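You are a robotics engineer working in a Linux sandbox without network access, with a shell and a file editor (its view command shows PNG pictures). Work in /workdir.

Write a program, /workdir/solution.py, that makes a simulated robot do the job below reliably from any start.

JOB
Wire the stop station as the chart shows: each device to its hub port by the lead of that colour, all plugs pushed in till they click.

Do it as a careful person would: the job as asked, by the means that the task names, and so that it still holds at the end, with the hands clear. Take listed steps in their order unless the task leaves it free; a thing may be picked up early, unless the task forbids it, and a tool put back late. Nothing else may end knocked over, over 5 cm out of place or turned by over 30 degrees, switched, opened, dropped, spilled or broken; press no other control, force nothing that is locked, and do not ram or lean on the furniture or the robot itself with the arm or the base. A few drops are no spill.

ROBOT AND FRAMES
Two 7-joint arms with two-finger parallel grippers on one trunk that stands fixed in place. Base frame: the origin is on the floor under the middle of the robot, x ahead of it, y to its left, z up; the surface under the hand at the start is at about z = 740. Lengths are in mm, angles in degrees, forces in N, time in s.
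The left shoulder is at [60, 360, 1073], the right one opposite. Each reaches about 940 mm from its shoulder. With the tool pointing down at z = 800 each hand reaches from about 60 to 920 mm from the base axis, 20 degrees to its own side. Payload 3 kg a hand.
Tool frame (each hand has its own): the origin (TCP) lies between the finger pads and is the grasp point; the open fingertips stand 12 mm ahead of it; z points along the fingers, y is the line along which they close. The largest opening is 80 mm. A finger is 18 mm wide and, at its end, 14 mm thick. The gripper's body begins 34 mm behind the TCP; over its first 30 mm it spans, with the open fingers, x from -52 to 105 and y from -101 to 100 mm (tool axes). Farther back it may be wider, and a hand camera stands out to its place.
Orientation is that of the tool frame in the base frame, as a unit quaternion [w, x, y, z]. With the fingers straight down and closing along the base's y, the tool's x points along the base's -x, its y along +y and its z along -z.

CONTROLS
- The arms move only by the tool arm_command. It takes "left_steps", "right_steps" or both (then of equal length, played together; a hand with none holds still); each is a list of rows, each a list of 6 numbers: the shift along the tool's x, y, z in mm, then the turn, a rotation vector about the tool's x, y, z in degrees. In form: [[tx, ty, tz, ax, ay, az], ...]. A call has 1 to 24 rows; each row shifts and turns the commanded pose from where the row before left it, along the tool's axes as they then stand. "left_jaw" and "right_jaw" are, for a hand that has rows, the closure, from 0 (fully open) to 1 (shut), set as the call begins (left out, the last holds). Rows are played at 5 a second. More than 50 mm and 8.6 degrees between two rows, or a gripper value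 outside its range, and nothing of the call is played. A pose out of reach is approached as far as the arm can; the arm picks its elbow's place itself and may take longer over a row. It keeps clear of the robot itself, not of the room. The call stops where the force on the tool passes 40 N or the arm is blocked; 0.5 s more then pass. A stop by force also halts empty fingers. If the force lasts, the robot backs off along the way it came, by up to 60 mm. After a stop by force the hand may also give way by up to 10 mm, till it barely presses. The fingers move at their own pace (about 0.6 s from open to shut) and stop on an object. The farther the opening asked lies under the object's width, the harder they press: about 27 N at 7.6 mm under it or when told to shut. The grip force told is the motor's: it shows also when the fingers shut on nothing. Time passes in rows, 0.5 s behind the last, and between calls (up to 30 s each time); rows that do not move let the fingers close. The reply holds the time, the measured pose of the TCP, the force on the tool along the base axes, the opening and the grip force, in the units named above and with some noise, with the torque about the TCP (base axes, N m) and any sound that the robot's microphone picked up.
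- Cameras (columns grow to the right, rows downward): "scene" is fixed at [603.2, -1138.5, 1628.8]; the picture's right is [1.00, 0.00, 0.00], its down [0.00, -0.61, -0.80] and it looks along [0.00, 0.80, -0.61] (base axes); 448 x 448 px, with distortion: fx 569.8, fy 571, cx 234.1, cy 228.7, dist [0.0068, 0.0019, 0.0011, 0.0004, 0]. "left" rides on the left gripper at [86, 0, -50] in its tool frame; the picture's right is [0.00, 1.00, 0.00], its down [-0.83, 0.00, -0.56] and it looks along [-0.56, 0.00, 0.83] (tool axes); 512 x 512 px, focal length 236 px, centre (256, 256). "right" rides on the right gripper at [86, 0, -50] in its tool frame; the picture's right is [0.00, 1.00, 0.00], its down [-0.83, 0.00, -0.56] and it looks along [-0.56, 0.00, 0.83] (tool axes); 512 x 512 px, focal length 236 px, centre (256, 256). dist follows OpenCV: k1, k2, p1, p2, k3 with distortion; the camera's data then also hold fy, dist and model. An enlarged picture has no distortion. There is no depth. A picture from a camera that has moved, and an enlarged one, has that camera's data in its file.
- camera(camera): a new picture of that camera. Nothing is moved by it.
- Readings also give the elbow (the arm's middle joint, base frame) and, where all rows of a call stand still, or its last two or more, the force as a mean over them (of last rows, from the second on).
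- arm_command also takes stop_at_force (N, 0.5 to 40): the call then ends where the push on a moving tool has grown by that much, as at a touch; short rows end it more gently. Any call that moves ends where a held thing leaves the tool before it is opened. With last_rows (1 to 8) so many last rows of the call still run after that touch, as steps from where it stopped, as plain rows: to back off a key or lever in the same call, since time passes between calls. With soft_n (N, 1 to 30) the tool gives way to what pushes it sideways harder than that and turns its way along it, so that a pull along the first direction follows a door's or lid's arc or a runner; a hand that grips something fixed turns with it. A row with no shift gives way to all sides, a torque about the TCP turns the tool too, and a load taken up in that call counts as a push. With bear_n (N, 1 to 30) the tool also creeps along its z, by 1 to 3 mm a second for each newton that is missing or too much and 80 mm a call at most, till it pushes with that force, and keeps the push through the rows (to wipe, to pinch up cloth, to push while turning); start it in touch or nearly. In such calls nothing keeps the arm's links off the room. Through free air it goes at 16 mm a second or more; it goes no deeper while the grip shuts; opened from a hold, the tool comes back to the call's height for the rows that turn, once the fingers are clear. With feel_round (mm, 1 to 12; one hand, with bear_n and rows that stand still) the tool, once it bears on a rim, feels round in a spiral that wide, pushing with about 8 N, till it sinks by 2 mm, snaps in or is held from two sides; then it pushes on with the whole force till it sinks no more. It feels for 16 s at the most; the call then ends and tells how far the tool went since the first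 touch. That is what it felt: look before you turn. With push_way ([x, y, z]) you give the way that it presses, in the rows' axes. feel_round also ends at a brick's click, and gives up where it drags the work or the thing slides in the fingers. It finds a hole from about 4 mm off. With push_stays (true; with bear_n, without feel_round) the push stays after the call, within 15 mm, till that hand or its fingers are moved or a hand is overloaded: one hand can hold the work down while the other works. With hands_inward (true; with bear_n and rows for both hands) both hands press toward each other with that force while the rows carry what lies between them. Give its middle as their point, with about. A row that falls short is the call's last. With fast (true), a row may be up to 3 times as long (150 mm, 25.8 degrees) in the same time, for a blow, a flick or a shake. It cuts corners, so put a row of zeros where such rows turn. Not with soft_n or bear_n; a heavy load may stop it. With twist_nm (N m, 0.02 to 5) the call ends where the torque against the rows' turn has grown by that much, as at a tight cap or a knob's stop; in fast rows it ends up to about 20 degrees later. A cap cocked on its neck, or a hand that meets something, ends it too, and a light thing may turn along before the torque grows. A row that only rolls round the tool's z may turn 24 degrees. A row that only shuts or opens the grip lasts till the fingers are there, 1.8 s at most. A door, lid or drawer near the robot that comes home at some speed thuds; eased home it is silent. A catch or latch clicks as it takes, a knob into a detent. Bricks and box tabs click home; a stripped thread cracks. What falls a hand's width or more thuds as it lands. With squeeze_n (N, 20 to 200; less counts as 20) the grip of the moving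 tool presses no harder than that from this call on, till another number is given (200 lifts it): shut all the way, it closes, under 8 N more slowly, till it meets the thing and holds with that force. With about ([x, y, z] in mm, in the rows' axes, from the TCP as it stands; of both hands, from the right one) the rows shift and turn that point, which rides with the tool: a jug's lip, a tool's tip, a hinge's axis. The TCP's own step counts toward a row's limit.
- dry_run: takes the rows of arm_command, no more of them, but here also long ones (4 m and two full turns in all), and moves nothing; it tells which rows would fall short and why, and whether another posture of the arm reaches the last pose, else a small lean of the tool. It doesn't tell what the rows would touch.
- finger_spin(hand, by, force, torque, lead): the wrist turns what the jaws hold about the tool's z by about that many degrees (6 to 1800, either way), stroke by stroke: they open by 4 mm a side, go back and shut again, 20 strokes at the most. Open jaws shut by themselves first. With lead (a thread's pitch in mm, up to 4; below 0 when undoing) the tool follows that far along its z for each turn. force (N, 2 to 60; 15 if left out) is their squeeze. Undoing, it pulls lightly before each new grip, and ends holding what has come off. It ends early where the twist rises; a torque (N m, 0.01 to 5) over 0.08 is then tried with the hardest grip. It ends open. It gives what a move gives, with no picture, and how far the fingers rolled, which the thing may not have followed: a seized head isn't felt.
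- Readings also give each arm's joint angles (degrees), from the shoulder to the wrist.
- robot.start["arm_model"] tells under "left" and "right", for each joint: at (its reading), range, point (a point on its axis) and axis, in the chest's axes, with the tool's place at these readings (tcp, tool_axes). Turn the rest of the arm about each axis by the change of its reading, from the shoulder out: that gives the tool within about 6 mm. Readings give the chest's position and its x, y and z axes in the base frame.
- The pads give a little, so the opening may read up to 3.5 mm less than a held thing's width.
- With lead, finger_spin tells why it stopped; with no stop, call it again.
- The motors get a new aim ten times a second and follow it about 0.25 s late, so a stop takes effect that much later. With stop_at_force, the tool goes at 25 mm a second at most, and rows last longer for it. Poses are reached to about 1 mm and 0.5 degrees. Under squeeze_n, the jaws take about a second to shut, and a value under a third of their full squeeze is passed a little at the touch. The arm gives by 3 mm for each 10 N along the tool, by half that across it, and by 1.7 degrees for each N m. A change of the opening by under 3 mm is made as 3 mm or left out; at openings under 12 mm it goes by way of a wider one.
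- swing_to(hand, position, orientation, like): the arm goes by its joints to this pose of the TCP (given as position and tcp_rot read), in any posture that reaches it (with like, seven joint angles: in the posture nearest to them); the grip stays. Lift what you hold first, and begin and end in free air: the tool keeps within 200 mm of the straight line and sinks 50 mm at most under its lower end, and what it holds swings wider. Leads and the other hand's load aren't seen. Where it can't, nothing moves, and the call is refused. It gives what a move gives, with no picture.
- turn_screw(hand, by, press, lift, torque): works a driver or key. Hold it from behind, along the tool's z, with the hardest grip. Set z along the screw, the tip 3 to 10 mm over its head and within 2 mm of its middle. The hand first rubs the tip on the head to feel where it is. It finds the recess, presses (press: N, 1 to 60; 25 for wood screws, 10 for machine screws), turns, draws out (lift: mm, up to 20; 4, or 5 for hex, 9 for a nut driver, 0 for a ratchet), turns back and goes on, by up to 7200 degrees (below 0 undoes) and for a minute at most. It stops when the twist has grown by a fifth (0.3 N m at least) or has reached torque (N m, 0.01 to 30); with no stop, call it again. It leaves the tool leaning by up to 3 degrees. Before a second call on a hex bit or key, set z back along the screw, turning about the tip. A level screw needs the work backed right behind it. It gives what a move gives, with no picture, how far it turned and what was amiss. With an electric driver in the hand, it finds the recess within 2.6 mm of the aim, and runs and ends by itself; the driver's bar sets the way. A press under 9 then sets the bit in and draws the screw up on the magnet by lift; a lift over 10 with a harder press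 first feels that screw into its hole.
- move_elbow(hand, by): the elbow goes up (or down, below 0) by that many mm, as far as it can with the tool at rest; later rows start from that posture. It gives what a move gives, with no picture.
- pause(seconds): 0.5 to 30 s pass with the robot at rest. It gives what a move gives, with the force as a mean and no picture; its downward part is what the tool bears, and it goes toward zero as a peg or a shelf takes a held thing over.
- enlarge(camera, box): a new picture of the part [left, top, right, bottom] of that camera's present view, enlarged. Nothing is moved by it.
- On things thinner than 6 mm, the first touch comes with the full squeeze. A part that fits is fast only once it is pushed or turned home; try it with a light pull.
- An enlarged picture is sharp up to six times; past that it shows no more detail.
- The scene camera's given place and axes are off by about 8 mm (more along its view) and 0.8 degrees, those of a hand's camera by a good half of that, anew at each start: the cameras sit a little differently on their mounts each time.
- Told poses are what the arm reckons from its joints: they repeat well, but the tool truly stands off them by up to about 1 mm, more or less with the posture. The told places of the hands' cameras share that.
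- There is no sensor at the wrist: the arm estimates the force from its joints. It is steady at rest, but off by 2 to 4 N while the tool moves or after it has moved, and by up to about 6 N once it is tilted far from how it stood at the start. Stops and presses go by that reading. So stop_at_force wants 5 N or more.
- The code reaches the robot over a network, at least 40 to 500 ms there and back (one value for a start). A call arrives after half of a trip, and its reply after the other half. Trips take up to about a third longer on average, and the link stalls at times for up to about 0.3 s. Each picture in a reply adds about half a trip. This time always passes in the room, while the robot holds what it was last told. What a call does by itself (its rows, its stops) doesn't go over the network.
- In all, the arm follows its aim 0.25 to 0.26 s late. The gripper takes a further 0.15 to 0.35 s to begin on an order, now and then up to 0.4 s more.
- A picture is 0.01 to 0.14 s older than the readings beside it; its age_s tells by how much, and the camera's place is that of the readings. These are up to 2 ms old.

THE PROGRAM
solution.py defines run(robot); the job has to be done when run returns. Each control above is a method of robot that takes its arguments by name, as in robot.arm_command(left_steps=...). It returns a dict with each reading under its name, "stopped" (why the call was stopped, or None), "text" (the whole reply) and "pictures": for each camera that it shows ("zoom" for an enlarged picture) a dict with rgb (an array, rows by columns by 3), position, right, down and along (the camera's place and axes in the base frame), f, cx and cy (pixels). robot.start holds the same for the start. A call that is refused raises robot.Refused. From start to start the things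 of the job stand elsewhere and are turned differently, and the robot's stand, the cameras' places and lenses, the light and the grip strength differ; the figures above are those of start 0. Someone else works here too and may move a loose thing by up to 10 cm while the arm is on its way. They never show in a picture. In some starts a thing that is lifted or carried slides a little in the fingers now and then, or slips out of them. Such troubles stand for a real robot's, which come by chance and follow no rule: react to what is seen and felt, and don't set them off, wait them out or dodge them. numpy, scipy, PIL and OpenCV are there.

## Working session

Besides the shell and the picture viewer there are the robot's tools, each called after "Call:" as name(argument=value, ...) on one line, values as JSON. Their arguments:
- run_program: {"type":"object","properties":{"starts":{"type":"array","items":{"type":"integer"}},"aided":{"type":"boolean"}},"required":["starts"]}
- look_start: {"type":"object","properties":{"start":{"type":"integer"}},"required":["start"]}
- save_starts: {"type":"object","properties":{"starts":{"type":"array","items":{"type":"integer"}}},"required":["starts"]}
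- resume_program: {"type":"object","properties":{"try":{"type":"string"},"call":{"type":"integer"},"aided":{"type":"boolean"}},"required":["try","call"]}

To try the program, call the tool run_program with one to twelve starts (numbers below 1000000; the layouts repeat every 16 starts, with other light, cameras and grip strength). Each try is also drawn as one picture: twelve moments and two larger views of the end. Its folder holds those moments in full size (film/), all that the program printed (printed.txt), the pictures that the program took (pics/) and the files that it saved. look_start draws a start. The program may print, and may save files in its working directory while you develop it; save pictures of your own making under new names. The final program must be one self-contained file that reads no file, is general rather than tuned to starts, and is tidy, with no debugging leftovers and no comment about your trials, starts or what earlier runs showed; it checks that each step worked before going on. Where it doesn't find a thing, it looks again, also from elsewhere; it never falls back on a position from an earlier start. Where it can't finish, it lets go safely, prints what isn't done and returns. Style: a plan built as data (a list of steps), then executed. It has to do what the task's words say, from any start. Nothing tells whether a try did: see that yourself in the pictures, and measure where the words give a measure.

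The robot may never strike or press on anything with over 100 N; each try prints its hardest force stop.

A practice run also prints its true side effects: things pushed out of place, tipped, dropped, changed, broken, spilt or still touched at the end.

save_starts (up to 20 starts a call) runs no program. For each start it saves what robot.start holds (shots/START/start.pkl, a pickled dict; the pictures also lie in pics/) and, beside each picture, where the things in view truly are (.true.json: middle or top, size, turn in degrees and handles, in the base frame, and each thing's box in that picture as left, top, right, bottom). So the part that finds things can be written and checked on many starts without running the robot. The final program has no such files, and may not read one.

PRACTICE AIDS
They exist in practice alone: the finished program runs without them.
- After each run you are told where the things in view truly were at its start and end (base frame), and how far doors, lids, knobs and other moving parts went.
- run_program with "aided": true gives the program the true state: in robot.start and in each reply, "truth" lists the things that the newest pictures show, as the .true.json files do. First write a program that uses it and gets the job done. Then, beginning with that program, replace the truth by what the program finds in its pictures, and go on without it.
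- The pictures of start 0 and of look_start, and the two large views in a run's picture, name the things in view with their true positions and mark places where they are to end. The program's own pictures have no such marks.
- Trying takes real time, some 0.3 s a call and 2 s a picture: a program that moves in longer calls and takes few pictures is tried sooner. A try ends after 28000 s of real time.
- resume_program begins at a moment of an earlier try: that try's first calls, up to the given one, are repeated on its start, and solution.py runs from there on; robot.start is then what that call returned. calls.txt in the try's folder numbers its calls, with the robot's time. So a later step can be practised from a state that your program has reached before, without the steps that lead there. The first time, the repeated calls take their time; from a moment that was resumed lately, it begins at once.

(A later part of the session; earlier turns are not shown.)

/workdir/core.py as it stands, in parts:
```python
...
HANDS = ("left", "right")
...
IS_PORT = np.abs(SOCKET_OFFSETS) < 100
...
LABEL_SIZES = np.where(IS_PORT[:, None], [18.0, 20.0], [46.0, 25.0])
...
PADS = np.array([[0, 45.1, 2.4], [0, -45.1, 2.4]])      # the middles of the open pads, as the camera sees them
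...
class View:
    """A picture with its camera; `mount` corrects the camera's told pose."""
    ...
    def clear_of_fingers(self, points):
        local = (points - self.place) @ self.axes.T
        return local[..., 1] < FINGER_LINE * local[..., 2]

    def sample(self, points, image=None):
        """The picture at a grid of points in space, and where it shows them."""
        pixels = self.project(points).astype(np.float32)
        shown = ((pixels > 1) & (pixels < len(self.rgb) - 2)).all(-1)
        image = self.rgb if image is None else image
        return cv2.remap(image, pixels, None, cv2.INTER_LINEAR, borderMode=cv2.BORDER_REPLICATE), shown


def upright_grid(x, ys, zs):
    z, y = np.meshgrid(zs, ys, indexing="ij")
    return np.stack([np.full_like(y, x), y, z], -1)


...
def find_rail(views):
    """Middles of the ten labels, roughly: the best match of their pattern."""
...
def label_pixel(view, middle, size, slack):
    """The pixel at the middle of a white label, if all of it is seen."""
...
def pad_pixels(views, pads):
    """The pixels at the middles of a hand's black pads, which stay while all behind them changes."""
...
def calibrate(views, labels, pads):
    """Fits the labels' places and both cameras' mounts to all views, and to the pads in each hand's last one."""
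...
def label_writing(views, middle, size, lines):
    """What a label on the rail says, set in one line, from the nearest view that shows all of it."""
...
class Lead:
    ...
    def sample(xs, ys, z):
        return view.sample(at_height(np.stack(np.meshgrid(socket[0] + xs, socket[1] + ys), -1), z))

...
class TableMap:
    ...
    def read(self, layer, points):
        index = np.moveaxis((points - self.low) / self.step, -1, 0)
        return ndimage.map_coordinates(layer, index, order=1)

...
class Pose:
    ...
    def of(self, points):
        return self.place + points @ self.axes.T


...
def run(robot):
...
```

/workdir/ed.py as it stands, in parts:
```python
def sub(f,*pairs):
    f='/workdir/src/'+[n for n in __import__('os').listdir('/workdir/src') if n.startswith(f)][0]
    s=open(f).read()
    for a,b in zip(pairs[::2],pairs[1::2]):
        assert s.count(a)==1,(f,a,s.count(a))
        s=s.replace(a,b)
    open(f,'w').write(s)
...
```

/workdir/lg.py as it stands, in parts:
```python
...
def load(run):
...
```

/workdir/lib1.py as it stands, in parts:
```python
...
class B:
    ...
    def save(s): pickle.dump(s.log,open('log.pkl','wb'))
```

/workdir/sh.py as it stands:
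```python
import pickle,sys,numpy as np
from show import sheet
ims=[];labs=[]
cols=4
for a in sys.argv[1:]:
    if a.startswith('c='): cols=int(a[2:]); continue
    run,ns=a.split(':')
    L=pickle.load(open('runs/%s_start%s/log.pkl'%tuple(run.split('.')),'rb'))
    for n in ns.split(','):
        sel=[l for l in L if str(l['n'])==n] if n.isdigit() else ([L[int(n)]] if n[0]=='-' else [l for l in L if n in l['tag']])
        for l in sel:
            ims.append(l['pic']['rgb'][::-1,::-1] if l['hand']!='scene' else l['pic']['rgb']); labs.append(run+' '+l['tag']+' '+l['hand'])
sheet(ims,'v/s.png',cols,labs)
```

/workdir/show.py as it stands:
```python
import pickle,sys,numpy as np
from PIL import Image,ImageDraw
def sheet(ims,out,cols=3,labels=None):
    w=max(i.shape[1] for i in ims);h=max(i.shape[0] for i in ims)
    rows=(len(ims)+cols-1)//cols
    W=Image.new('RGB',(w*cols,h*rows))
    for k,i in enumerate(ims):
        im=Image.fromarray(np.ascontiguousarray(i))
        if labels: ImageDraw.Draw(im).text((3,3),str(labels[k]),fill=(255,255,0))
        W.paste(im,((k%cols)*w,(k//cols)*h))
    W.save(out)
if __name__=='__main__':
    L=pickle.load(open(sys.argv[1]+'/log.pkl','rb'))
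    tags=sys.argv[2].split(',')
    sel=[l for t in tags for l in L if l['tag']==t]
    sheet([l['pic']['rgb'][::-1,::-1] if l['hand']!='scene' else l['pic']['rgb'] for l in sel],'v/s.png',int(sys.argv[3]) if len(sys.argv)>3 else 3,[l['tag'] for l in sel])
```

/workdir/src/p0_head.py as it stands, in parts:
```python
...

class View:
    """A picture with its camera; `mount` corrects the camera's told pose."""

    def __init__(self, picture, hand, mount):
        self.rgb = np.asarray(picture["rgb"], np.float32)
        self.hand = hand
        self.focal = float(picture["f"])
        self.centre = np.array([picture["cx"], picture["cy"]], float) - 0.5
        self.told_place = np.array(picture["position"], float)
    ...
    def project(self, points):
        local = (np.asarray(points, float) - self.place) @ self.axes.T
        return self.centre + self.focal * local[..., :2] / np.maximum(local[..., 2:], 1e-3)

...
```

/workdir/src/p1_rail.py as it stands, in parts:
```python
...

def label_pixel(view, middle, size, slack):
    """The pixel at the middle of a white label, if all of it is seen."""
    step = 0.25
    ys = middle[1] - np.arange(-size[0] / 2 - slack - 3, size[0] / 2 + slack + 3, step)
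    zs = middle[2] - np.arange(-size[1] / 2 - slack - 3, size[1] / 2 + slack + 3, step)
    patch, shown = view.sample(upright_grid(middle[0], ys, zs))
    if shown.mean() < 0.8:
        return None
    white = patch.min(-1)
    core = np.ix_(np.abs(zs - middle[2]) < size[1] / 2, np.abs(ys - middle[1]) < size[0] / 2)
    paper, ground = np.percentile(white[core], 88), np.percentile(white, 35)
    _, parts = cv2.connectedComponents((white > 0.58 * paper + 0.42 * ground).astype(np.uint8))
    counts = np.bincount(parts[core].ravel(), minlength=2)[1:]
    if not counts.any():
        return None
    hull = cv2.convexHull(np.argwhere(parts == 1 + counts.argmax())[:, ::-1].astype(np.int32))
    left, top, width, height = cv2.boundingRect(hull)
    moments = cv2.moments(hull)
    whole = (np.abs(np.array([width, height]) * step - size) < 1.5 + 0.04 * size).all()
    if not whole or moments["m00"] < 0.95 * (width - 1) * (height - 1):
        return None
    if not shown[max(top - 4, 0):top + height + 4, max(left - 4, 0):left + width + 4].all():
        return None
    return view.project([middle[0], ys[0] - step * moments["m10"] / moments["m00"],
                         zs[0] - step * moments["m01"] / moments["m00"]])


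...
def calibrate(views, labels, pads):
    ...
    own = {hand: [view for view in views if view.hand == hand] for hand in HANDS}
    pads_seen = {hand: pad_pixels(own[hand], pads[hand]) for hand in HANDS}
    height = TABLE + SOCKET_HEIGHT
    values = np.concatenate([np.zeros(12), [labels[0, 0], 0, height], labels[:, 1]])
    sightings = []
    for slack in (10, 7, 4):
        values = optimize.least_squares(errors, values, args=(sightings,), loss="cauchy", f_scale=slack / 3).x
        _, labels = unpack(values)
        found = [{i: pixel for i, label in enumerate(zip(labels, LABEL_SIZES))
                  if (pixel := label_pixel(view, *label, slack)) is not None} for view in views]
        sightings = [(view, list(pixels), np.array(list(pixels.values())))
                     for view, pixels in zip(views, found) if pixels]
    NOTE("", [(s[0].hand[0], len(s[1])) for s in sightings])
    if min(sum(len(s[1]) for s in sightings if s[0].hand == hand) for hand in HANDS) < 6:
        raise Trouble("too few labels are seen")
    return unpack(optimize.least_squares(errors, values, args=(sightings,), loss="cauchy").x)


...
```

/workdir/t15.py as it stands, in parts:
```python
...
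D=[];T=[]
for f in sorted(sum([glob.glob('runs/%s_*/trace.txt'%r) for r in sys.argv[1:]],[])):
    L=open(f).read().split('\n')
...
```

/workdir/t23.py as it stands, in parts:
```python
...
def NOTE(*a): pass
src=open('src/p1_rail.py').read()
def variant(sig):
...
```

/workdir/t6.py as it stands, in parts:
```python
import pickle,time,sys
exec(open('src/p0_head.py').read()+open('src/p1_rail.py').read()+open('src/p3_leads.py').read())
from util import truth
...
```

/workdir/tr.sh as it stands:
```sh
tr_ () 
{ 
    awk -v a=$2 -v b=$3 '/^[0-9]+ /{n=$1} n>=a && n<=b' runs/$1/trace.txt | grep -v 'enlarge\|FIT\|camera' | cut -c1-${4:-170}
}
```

```bash
cd /workdir && . ./tr.sh; tr_ 049_start313 15 60 220; python3 sh.py c=4 049.313:read_chart; python3 sm.py 049 | cut -c1-190
```

```text
15 t 18.5 l [735.9, 196.6, 889.7] F [1.0, -0.3, 0.3] w 79.9   
15 t 18.5 r [736.5, -104.6, 890.0] F [-0.2, 0.1, 0.4] w 79.9   
16 t 19.9 l [686.1, 236.8, 865.6] F [0.6, -0.2, -0.6] w 79.9   
16 t 19.9 r [686.0, -143.2, 865.0] F [-0.6, 0.0, -0.6] w 79.9   
  #  [('l', 8), ('r', 7), ('l', 8), ('r', 8), ('l', 5), ('r', 4), ('l', 3), ('r', 3), ('l', 3), ('r', 2)]
19 t 22.7 l [686.0, 236.3, 889.2] F [-0.6, -0.8, -0.9] w 79.9   
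19 t 22.7 r [685.8, -142.9, 890.4] F [0.1, 0.2, 0.3] w 79.9   
20 t 24.5 l [556.4, 286.5, 1040.4] F [-0.3, -0.1, -0.8] w 79.9   
20 t 24.5 r [557.2, -152.0, 1040.0] F [1.3, 0.6, 0.2] w 79.9   
  # 794.8649507533489 [794.8  85.  784.1] 450.0
  # read_chart
23 t 27.0 l [656.5, 174.5, 1077.8] F [-0.4, 1.2, -0.7] w 79.9   
23 t 27.0 r [655.4, -126.8, 1078.8] F [0.7, 0.0, 2.2] w 79.9   
  # [(178, 0), (192, 1), (150, 2), (203, 3), (60, 4)]
  # [84. 33. 84. 85. 86.] [64. 48. 57. 46. 43.]
  # the chart cannot be read
  # [(222, 0), (184, 1), (160, 2), (214, 3), (53, 4)]
  # [76. 28. 78. 80. 81.] [61. 44. 53. 43. 41.]
  # the chart cannot be read
28 t 32.7 l [604.3, 189.5, 1081.5] F [0.1, 1.0, -1.0] w 79.9   
28 t 32.7 r [604.5, -141.7, 1079.7] F [-0.8, -0.5, 2.0] w 79.9   
  # [(185, 0), (196, 1), (153, 2), (207, 3), (65, 4)]
  # [83. 33. 84. 86. 86.] [63. 47. 57. 46. 43.]
  # the chart cannot be read
  # [(232, 0), (185, 1), (160, 2), (218, 3), (56, 4)]
  # [76. 27. 78. 81. 82.] [62. 44. 53. 43. 44.]
  # the chart cannot be read
33 t 39.0 l [685.1, 253.4, 1079.2] F [-0.8, 0.2, 0.2] w 79.9   
33 t 39.0 r [685.5, -206.2, 1080.7] F [0.0, -0.6, 1.7] w 79.9   
  # [(185, 0), (196, 1), (151, 2), (204, 3), (65, 4)]
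  # [84. 33. 84. 86. 87.] [64. 46. 57. 47. 43.]
  # the chart cannot be read
  # [(215, 0), (184, 1), (169, 2), (218, 3), (51, 4)]
  # [75. 28. 77. 79. 80.] [61. 43. 54. 42. 40.]
  # the chart cannot be read
  # TROUBLE read_chart the chart cannot be read 
  # keep_one_hold
  # pull_out
  # start_afresh
  # clear_hands
  # read_chart
40 t 45.1 l [654.9, 173.4, 1079.9] F [0.7, 0.7, -0.4] w 79.9   
40 t 45.1 r [653.2, -125.7, 1080.5] F [-0.2, 0.0, 0.7] w 79.9   
  # [(181, 0), (194, 1), (152, 2), (207, 3), (60, 4)]
  # [84. 31. 84. 85. 87.] [64. 47. 58. 46. 44.]
  # the chart cannot be read
  # [(227, 0), (184, 1), (161, 2), (216, 3), (55, 4)]
  # [76. 28. 78. 81. 82.] [62. 44. 53. 43. 41.]
  # the chart cannot be read
45 t 51.1 l [604.9, 188.8, 1080.0] F [0.1, 0.4, -0.2] w 79.9   
45 t 51.1 r [605.0, -142.2, 1079.8] F [1.1, -0.5, 1.4] w 79.9   
  # [(186, 0), (195, 1), (153, 2), (209, 3), (67, 4)]
  # [84. 35. 84. 85. 87.] [64. 47. 57. 46. 43.]
  # the chart cannot be read
  # [(234, 0), (186, 1), (161, 2), (219, 3), (56, 4)]
  # [76. 28. 78. 81. 83.] [62. 44. 53. 43. 47.]
  # the chart cannot be read
50 t 58.0 l [683.9, 254.1, 1080.4] F [-0.1, 1.3, 0.8] w 79.9   
50 t 58.0 r [685.7, -206.0, 1080.0] F [0.6, 1.0, 1.7] w 79.9   
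  # [(185, 0), (195, 1), (152, 2), (203, 3), (65, 4)]
  # [84. 35. 84. 86. 87.] [64. 48. 57. 46. 43.]
  # the chart cannot be read
  # [(221, 0), (186, 1), (171, 2), (221, 3), (52, 4)]
  # [75. 28. 77. 79. 81.] [62. 43. 53. 42. 40.]
  # the chart cannot be read
  # TROUBLE read_chart the chart cannot be read 
  # keep_one_hold
  # pull_out
  # start_afresh
  # clear_hands
  # lay_down
  # clear_hands
start300 (12) OK 
    33:white-Tl(0.0) * * 84:yellow-Cl(60) * * 156:blue-Cr(70) * * 226:green-Tl(0.1) * * 277:red-Tr(2.3) * *
start303 (15) OK 
    30:blue-Tl(0.1) * * 92:red-Tr(0.7) [left 119] [left 119] 
    !121 carry_to_rail stopped in row 6 (left hand): the held thing left the tool; the commanded pose is now the measured one 
    [left 121] * * 169:green-Tl(1.6) * * 219:white-Cr(50) * * 289:yellow-Cl(60) * *
start313 (9) Not done: reading the chart. 
    
    !39 read_chart the chart cannot be read 
    
    !56 read_chart the chart cannot be read 
   
start322 (2) OK 
    30:green-Tl(0.1) * * 90:yellow-Tl(0.1) * * 139:blue-Cr(30) * * 214:red-Cl(60) * * 288:white-Cl(110) * *
start326 (6) OK 
    30:white-Tl(0.0) * * 81:yellow-Tr(0.2) * * 131:blue-Cl(60) * * 200:green-Tl(0.6) * * 262:red-Tr(2.8) * *
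start328 (8) OK 
    30:blue-Tr(0.0) * * 79:green-Tl(0.1) * * 141:red-Tr(1.5) * * 199:white-Tl(0.4) * * 250:yellow-Tr(0.0) [left 282] 
    !286 plug_into_device the yellow lead has slipped out 
    * *
start346 (10) OK 
    30:white-Tl(2.3) * * 81:blue-Tr(0.1) * * 130:yellow-Tl(0.1) * * 180:green-Tl(0.2) * * 236:red-Tr(1.3) * *
start352 (0) OK 
    30:yellow-Cr(30) * * 107:blue-Tr(1.4) * * 159:white-Cl(130) * * 228:green-Tl(0.0) * * 284:red-Tr(1.5) * *
start366 (14) OK 
    30:blue-Tl(0.1) * * 89:white-Tl(0.1) * * 143:red-Tr(0.2) * * 195:yellow-Cr(40) * * 266:green-Cr(60) * *
start373 (5) OK 
    30:blue-Tl(0.0) * * 80:green-Tl(0.0) * * 130:red-Tr(2.1) * * 191:white-Cl(50) * * 263:yellow-Tr(1.8) * *
start375 (7) OK 
    30:blue-Tl(0.0) * * 80:red-Tr(0.0) * * 138:yellow-Cl(30) 
    !185 catch_plug the yellow lead was missed 
    
    !209 carry_to_rail stopped in row 16 (left hand): the force on the tool changed by as much as was asked; the commanded pose
    * * 256:white-Cl(130) * * 325:green-Tl(0.1) * *
start377 (9) OK 
    30:yellow-Tr(0.0) * * 81:blue-Tr(0.1) * * 130:red-Tr(0.1) * * 192:white-Tl(1.5) 
    !201 hoist stopped in row 11 (left hand): the force on the tool changed by as much as was asked; the commanded pose now lie
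    208:green-Tl(0.1) * * 260:white-Tl(0.2) * *
```

View /workdir/v/s.png

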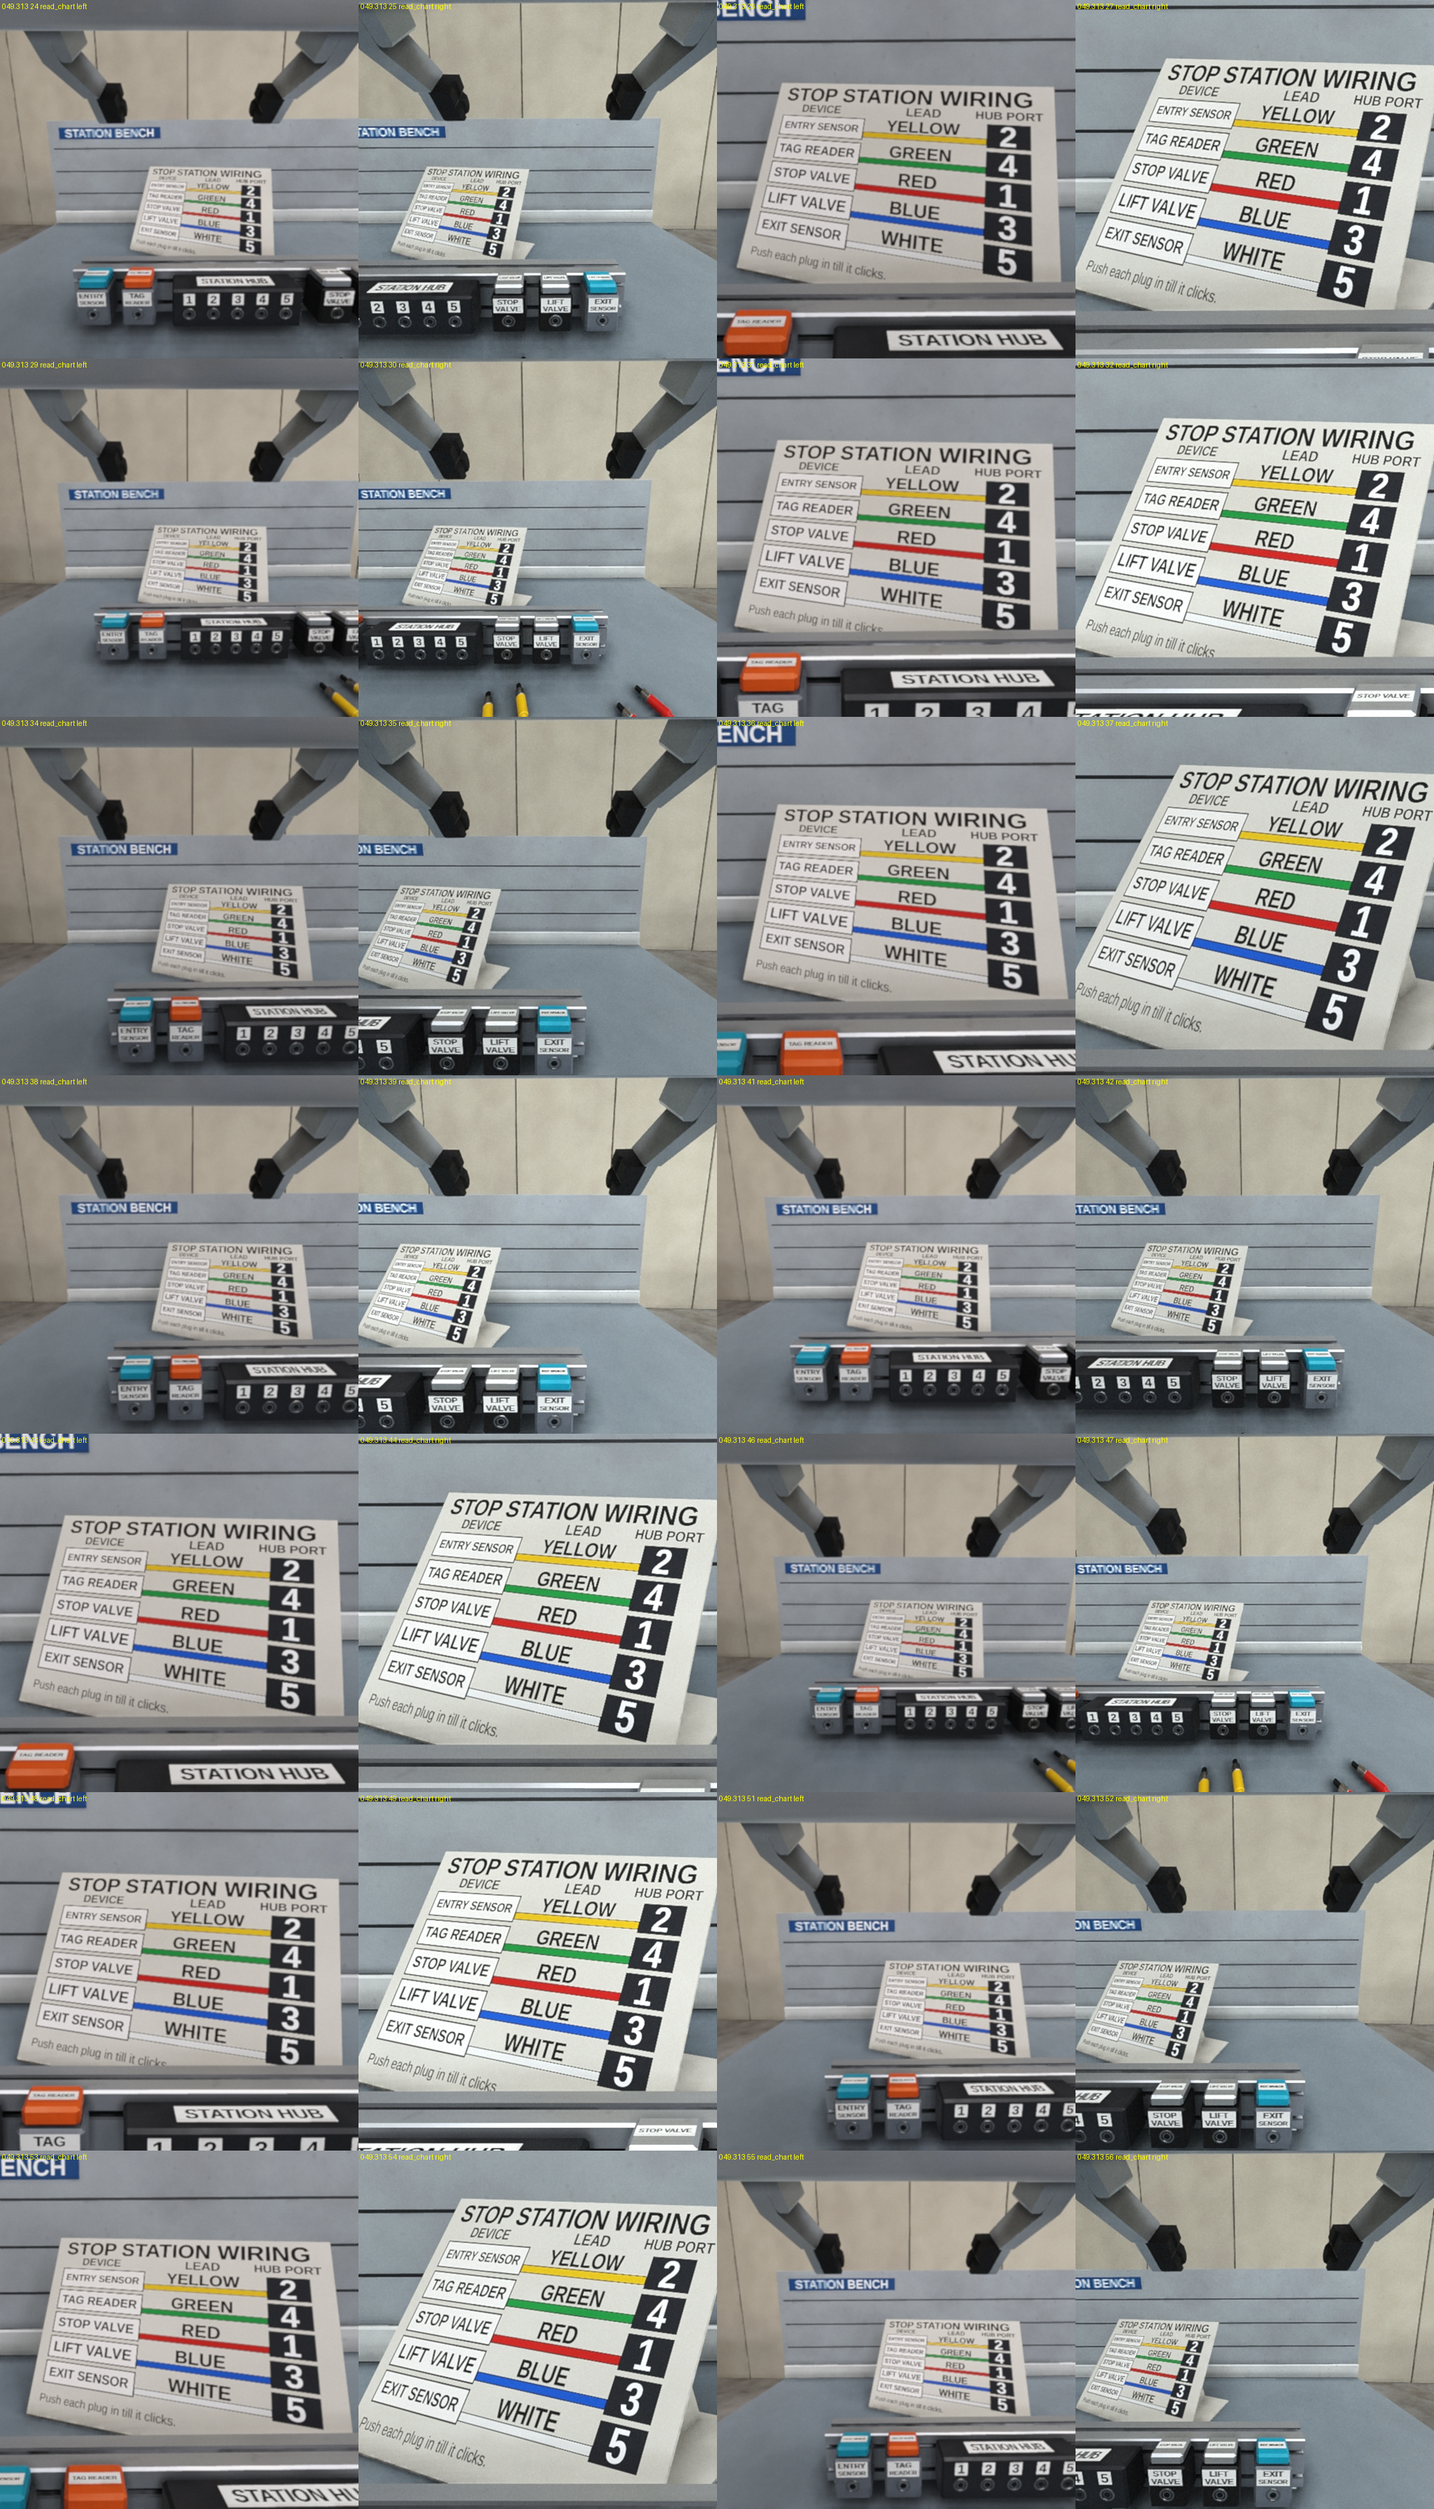

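```bash
cd /workdir && cat > t54.py <<'E'
import pickle,sys,numpy as np,cv2
from PIL import Image
import core
from core import *
core.NOTE=lambda *a:None
def survey(run):
    L=pickle.load(open('runs/%s_start%s/log.pkl'%tuple(run.split('.')),'rb'))
    S=[l for l in L if 'survey' in l['tag']][:10]
    views=[View(l['pic'],l['hand'],np.zeros(6)) for l in S]
    def pose(st,h):
        w,x,y,z=st[h+'_tcp_rot']; return Pose(np.array(st[h+'_position']),Rotation.from_quat([x,y,z,w]).as_matrix())
    mounts,labels=calibrate(views,find_rail(views[:2]),{h:pose(S[-1]['state'],h).of(PADS) for h in HANDS})
    return L,views,mounts,labels
if __name__=='__main__':
    L,views,mounts,labels=survey(sys.argv[1])
    rows=[]
    for i in (0,1,2,7):
        middle,size=labels[i],LABEL_SIZES[i]
        across, down = (np.arange(half, -half, -0.25) for half in size / 2 - 0.8)
        grid = upright_grid(middle[0], middle[1] + across, middle[2] + down)
        whole = [v for v in views if v.clear_of_fingers(grid).all() and v.sample(grid)[1].all()]
        whole.sort(key=lambda v:np.linalg.norm(v.place-middle))
        row=np.zeros((140,1400,3),np.uint8)
        for k,v in enumerate(whole[:6]):
            p=v.sample(grid)[0]; row[:p.shape[0],k*230:k*230+p.shape[1]]=p
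            try:
                t=label_writing([v],middle,size,2-IS_PORT[i])[:,:225]; row[100:132,k*230:k*230+t.shape[1]]=255*t[...,None]
            except Trouble: pass
        rows.append(row)
    Image.fromarray(np.vstack(rows)).save('v/l.png')
E
python3 t54.py 049.313
```

```text
(no output)
```

View /workdir/v/l.png

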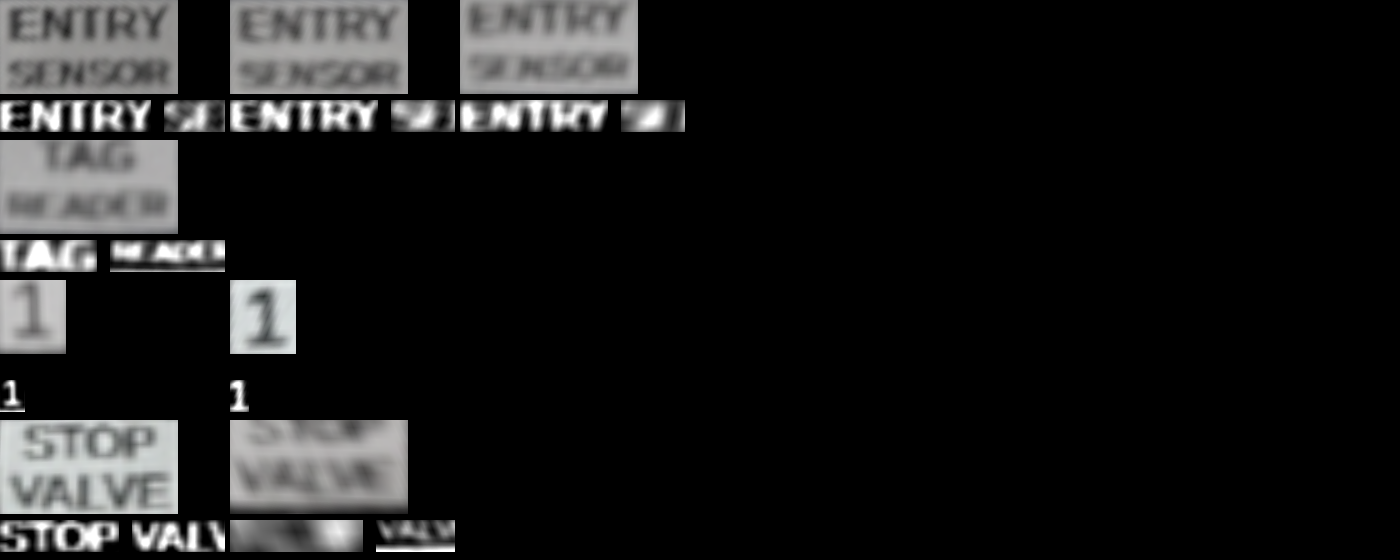

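```bash
cd /workdir && for d in runs/042_* runs/043_* runs/049_*; do echo -n "$(basename $d) "; grep -m1 -E '^  # 7[0-9][0-9]\.' $d/trace.txt | cut -c4- | tr '\n' ' '; grep -m1 "('l'," $d/trace.txt | tr -d "(',)lr# " ; done | awk '{printf "%s %.1f %s %s %s %s %s %s\n",$1,$2,$3,$4,$5,$6,$7,$8}' | column -c 200; cat > t55.py <<'E'
from t54 import *
np.set_printoptions(precision=1,suppress=True,linewidth=200)
for run in sys.argv[1:]:
    L,views,mounts,labels=survey(run); print(run,mounts,labels[4])
    for v in views:
        print(v.hand[0],' '.join('%d:%s'%(i,p-v.project(l[0])) for i,l in enumerate(zip(labels,LABEL_SIZES)) if (p:=label_pixel(v,*l,6)) is not None))
E
python3 t55.py 049.313 049.377
```

```text
049.313 {'left': array([ 6.4, -3.1, -6.1,  0.4,  0.1,  0.1]), 'right': array([-0.6, -1.2,  6.1, -0.1, -0.3, -0.2])} [794.8  85.  811.1]
l 0:[-0.1 -0.2] 1:[ 0.1 -0.1] 3:[ 0.1 -0. ] 4:[-0.1 -0. ] 8:[ 0.2 -0.1]
r 4:[0.1 0. ] 5:[ 0.1 -0.1] 6:[ 0.1 -0. ] 7:[0.1 0. ] 8:[ 0.1 -0. ]
l 0:[0.1 1.1] 1:[0.3 1.6] 2:[0.1 1.6] 3:[0.2 1.7] 4:[-0.   1.9] 5:[0.  2.1] 6:[-0.2  2.2] 7:[-0.4  2.7]
r 2:[-0.5 -0.1] 3:[-0.2 -0. ] 4:[-0.4 -0. ] 5:[-0.2  0. ] 6:[-0.2 -0.1] 7:[-0.2 -0.1] 8:[-0.1 -0.2] 9:[-0.  -0.1]
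l 0:[-0.1 -0.3] 1:[-0.2  0.3] 2:[-0.2  0.8] 3:[0.  0.8] 4:[-0.2  1.2]
r 6:[0.  0.1] 7:[0.1 0. ] 8:[ 0.  -0.1] 9:[-0.2 -0.1]
l 2:[ 0.2 -0.8] 4:[ 0.1 -0.3] 5:[0.1 0.1]
r 6:[0.4 0.1] 7:[ 0.3 -0. ] 9:[ 0.3 -0.2]
l 0:[-0.2 -0.5] 1:[0.  0.1] 3:[-0.  -0.2]
r 8:[-0.1  0.8] 9:[-0.2  0.7]
049.377 {'left': array([-0.1,  3.8, -5.1,  0.1,  0.2,  0.3]), 'right': array([-0.7,  1.6, -7.9,  0. ,  0.1, -0.2])} [794.   85.  811.9]
l 0:[ 0.2 -0. ] 1:[0.2 0.2] 2:[ 0.1 -0. ] 3:[ 0.1 -0. ] 4:[0.1 0. ] 7:[0.2 0. ] 8:[ 0.1 -0. ]
r 2:[0.1 0.2] 3:[-0.   0.1] 4:[-0.  0.] 5:[-0.  0.] 7:[-0. -0.] 8:[-0.1 -0.1] 9:[0.1 0.1]
l 0:[-0.1 -0.1] 1:[-0.1 -0. ] 2:[-0.2 -0.1] 3:[-0.2 -0.1] 4:[-0.2 -0.1] 5:[-0.1 -0.1] 6:[-0.1 -0.1] 7:[-0.3  0.1] 8:[-0.4  0.1]
r 2:[-0.1 -0.4] 3:[-0.  -0.2] 4:[-0.1 -0.3] 5:[-0.2 -0.3] 6:[ 0.1 -0.2] 7:[ 0.  -0.2] 8:[-0.1 -0.1] 9:[0.2 0. ]
l 0:[-0.2  0.1] 1:[-0.7  0. ] 2:[-0.3  0.1] 3:[-0.2  0.1] 4:[-0.2  0.2]
r 5:[-0.2  0.2] 6:[-0.  0.] 7:[0.  0.1] 8:[ 0.2 -0.1] 9:[-0.2 -0. ]
l 2:[ 0.3 -0.2] 4:[ 0.5 -0.2] 5:[ 0.5 -0.2]
r 5:[-0.1  0.2] 7:[-0.   0.4] 9:[-0.4  0.4]
l 0:[0.3 0. ] 1:[0.5 0.2] 3:[ 0.1 -0. ]
r 8:[0.1 0.2] 9:[0.3 0.3]bash: column: command not found
```

```bash
cd /workdir && cat > t56.py <<'E'
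from t54 import *
import glob
np.set_printoptions(precision=1,suppress=True,linewidth=200)
def pose(st,h):
    w,x,y,z=st[h+'_tcp_rot']; return Pose(np.array(st[h+'_position']),Rotation.from_quat([x,y,z,w]).as_matrix())
runs=sys.argv[1:] or [d[5:].replace('_start','.') for p in('042','043','049') for d in sorted(glob.glob('runs/%s_*'%p))]
for run in runs:
    L,views,mounts,labels=survey(run)
    S=[l for l in L if 'survey' in l['tag']][:10]
    out=[]
    for h in HANDS:
        own=[v for v in views if v.hand==h]; pads=pose(S[-1]['state'],h).of(PADS)
        pr=pad_pixels(own,pads)-own[-1].project(pads)
        worst=max(np.abs(np.mean(r,0)).max() for v in own if (r:=[p-v.project(l[0]) for l in zip(labels,LABEL_SIZES) if (p:=label_pixel(v,*l,6)) is not None]))
        out.append('%s pads %s worst %.1f'%(h[0],pr.ravel(),worst))
    print(run,labels[4]-[0,0,27],*out,flush=True)
E
python3 t56.py; . ./tr.sh; tr_ 049_start313 1 15
```

```text
042.100 [744.7  34.4 784.9] l pads [-0.1  2.2  0.3  1.4] worst 0.8 r pads [-0.1 -0.1  0.1 -0.4] worst 0.4
042.101 [744.6 -15.4 785. ] l pads [ 1.4  0.2 -0.2  0.3] worst 0.3 r pads [ 0.4 -0.3  0.  -0.1] worst 0.3
042.102 [744.8  35.1 785. ] l pads [ 0.  1. -0.  0.] worst 0.4 r pads [ 3.8  0.1 -0.1 -0.2] worst 0.3
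042.103 [745.   35.3 784.8] l pads [-0.3  0.1 -0.  -0.6] worst 0.3 r pads [ 0.1  0.3 -0.2 -0. ] worst 0.9
042.104 [744.4  35.2 785. ] l pads [ 0.2 -0.1 -0.  -0.2] worst 0.4 r pads [-0.4  0.2  0.1  0. ] worst 0.6
042.105 [795.5  85.  784. ] l pads [-0.1  0.1 -0.2 -0.4] worst 0.4 r pads [ 0.6  0.1 -0.1  0.1] worst 0.4
042.106 [744.5 -15.5 785. ] l pads [-0.  -0.3 -0.1 -0.1] worst 0.5 r pads [ 0.1  4.  -0.2  4.3] worst 0.7
042.107 [793.7  34.7 784.8] l pads [ 0.2  0.1 -0.1  0.2] worst 0.4 r pads [ 0.2 -0.1 -0.2 -0.1] worst 0.8
042.114 [744.8 134.3 784.4] l pads [-0.2 -0.1 -5.9  0.2] worst 0.3 r pads [ 0.1 -0.2  0.1  0.7] worst 0.4
042.96 [744.2  35.  785. ] l pads [ 0.2 -0.1 -0.6  0. ] worst 0.5 r pads [ 0.  0.  0. -0.] worst 0.3
042.97 [744.6  34.6 784.8] l pads [-0.1  0.   0.1  0.5] worst 0.7 r pads [ 0.  -0.2 -0.  -0.1] worst 0.2
042.99 [744.2 -16.  784.8] l pads [ 0.2 -0.4 -0.1 -0. ] worst 0.6 r pads [-3.1  0.1 -0.   0.1] worst 0.5
043.108 [794.3  35.2 784.7] l pads [ 2.5  0.3 -0.   0.3] worst 0.5 r pads [-0.  -4.   0.1 -2.9] worst 0.9
043.109 [744.2  35.5 785. ] l pads [-0.2  0.2  0.1 -0.1] worst 0.3 r pads [-0.1 -0.2 -0.1  0.1] worst 0.8
043.110 [794.9 -65.1 785.1] l pads [-0.   0.2 -0.  -0.2] worst 0.7 r pads [-0.2 -0.2  0.   0. ] worst 0.2
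043.111 [745.  -14.9 784.6] l pads [-2.2  0.5 -0.2 -0.1] worst 0.3 r pads [ 2.3 -0.2 -0.1  0.1] worst 0.3
043.112 [744.8  35.  784.5] l pads [-0.   0.1 -0.1 -0.2] worst 0.4 r pads [ 1.   0.2  0.  -0.1] worst 0.3
043.113 [745.   34.7 785.2] l pads [-0.  -0.2 -0.1 -0.3] worst 0.6 r pads [ 0.  -0.1 -0.   0.1] worst 0.8
043.115 [744.7 -15.4 784.9] l pads [ 1.8  0.2 -0.1  0.1] worst 0.4 r pads [-0.1 -0.4  0.1 -0. ] worst 0.4
043.116 [745.   35.6 785. ] l pads [-0.2  0.9  1.5 -0. ] worst 0.6 r pads [-0.  -0.1 -0.2 -0.9] worst 0.3
043.117 [744.8 -15.3 784.6] l pads [-0.1 -0.5 -0.3 -0. ] worst 0.6 r pads [ 0.4  0.1 -0.3  0.5] worst 0.3
043.118 [744.2  36.5 785.4] l pads [-0.  -0.   0.1 -0.1] worst 0.7 r pads [-1.9  1.4  0.1 -0.3] worst 0.8
043.119 [744.6  35.2 785.1] l pads [-2.   0.1  0.  -0.2] worst 0.4 r pads [ 0.1  0.2 -0.3 -0.3] worst 0.5
043.130 [744.8 135.  784.7] l pads [-0.1 -0.6 -1.7 -0.1] worst 0.2 r pads [ 0.2  0.2 -0.   0.3] worst 0.4
049.300 [793.2  35.3 785.5] l pads [-0.1 -0.5  0.2 -0.1] worst 0.3 r pads [-0.1 -0.1 -0.1  0.9] worst 0.8
049.303 [744.4 -14.6 785.2] l pads [ 0.2 -0.1 -0.2  0.5] worst 0.9 r pads [ 0.2 -1.3 -0.1 -0.5] worst 0.5
049.313 [794.8  85.  784.1] l pads [ 0.  -0.1 -2.3  0.2] worst 1.9 r pads [ 0.  -0.1  2.3  0.4] worst 0.8
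049.322 [744.3 134.7 784.8] l pads [-0.2 -0.1  0.6 -0.6] worst 0.2 r pads [-0.1 -0.1 -2.6  0.2] worst 0.3
049.326 [744.6  34.5 784.9] l pads [ 0.1 -0.1 -0.6 -0.6] worst 0.2 r pads [ 0.1  0.1 -0.1  0.7] worst 0.4
049.328 [744.8  35.  785. ] l pads [-2.8 -0.1 -0.2 -0.5] worst 0.4 r pads [ 0.2  0.2 -0.2 -0. ] worst 0.8
049.346 [744.3 -14.4 785.2] l pads [-0.1 -0.1 -0.   0.3] worst 0.2 r pads [ 5.2 -0.5 -0.   0.1] worst 0.5
049.352 [744.9  35.9 784.7] l pads [ 0.   0.1 -0.3  0.5] worst 1.1 r pads [ 0.5 -0.4  0.1  0. ] worst 0.2
049.366 [794.8 -64.9 784.8] l pads [-0.2  0.  -0.3 -0.2] worst 0.3 r pads [ 0.2  0.  -0.1  0.5] worst 0.9
049.373 [745.3 -15.  785. ] l pads [-1.3 -0.1 -0.1  0.1] worst 0.2 r pads [ 0.3  0.5 -0.  -0.3] worst 0.4
049.375 [744.   35.3 784.9] l pads [ 0.3  0.1 -0.3 -0. ] worst 0.2 r pads [-0.  -0.2  0.1  0.1] worst 0.2
049.377 [794.   85.  784.9] l pads [ 0.3  0.1 -0.5  0. ] worst 0.4 r pads [-0.2 -0.2  0.3 -0.1] worst 0.3
1 t 2.1 l [539.6, 220.9, 1039.9] F [-1.2, -0.3, -0.4] w 79.9   
1 t 2.1 r [539.9, -219.6, 1039.8] F [-0.6, 0.5, 0.1] w 79.9   
4 t 6.6 l [539.7, 220.5, 1040.2] F [0.4, -1.2, -0.4] w 79.9   
5 t 10.5 r [539.5, -219.7, 1039.9] F [-0.2, -0.6, 0.6] w 79.9   
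6 t 12.9 l [610.4, 196.6, 909.9] F [-0.6, 1.3, 0.2] w 79.9   
6 t 12.9 r [611.6, -102.9, 910.7] F [-0.7, 0.3, 1.4] w 79.9   
9 t 15.0 l [696.4, 236.0, 900.4] F [-0.5, -0.3, -0.4] w 79.9   
9 t 15.0 r [695.7, -143.8, 899.3] F [0.7, -0.2, 0.6] w 79.9   
12 t 17.2 l [735.7, 197.4, 845.3] F [-0.5, 0.0, 0.1] w 79.9   
12 t 17.2 r [736.7, -104.4, 845.0] F [0.9, -0.4, 1.0] w 79.9   
15 t 18.5 l [735.9, 196.6, 889.7] F [1.0, -0.3, 0.3] w 79.9   
15 t 18.5 r [736.5, -104.6, 890.0] F [-0.2, 0.1, 0.4] w 79.9   
```

```bash
cd /workdir && cp -r src old/src_049 && cat > e_tmp.py <<'E'
from ed import *
sub('p1','''def label_pixel(view, middle, size, slack):
    """The pixel at the middle of a white label, if all of it is seen."""''','''def label_middle(view, middle, size, slack):
    """Where in its plane a picture shows the middle of a white label, if it shows all of it."""''',
'''    return view.project([middle[0], ys[0] - step * moments["m10"] / moments["m00"],
                         zs[0] - step * moments["m01"] / moments["m00"]])''','''    return np.array([middle[0], ys[0], zs[0]]) - step * np.array([0, moments["m10"], moments["m01"]]) / moments["m00"]''',
'''        found = [{i: pixel for i, label in enumerate(zip(labels, LABEL_SIZES))
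                  if (pixel := label_pixel(view, *label, slack)) is not None} for view in views]''','''        found = [{i: view.project(middle) for i, label in enumerate(zip(labels, LABEL_SIZES))
                  if (middle := label_middle(view, *label, slack)) is not None} for view in views]''') if False else None
s=open('src/p0_head.py').read()+open('src/p1_rail.py').read()
print([f for f in('src/p0_head.py','src/p1_rail.py') if 'def label_pixel' in open(f).read()], [f for f in('src/p0_head.py','src/p1_rail.py') if 'class View' in open(f).read()])
E
python3 e_tmp.py; cat ed.py exp.sh; for d in runs/049_*; do echo -n "$(basename $d) HOLD "; grep HOLD $d/trace.txt | awk '{print $NF}' | sort -n | head -2 | xargs printf "%.0f "; echo -n " FIT "; grep FIT $d/trace.txt | awk '{print $(NF-1)}' | sort -n | head -4 | xargs printf "%.0f "; echo; done
```

```text
['src/p1_rail.py'] ['src/p0_head.py']
def sub(f,*pairs):
    f='/workdir/src/'+[n for n in __import__('os').listdir('/workdir/src') if n.startswith(f)][0]
    s=open(f).read()
    for a,b in zip(pairs[::2],pairs[1::2]):
        assert s.count(a)==1,(f,a,s.count(a))
        s=s.replace(a,b)
    open(f,'w').write(s)
def cut(f,start,end,new):
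    f='/workdir/src/'+[n for n in __import__('os').listdir('/workdir/src') if n.startswith(f)][0]
    s=open(f).read(); assert s.count(start)==1,(f,start,s.count(start))
    i=s.index(start); j=s.index(end,i+1) if end else len(s)
    open(f,'w').write(s[:i]+new+s[j:])
#!/bin/bash
cd /workdir; ./build.sh; cat core.py $1 src/dev.py > solution.py; python3 -m py_compile solution.py
049_start300 HOLD 67 68  FIT 86 93 94 94 
049_start303 HOLD 66 70  FIT 89 94 96 98 
049_start313 HOLD 0  FIT 0 
049_start322 HOLD 66 67  FIT 90 93 96 97 
049_start326 HOLD 68 69  FIT 87 96 97 98 
049_start328 HOLD 68 69  FIT 90 96 96 97 
049_start346 HOLD 68 68  FIT 87 95 96 97 
049_start352 HOLD 65 68  FIT 86 87 88 88 
049_start366 HOLD 66 68  FIT 92 93 93 95 
049_start373 HOLD 68 69  FIT 90 94 95 96 
049_start375 HOLD 66 67  FIT 91 93 93 94 
049_start377 HOLD 66 67  FIT 90 93 93 95 
```

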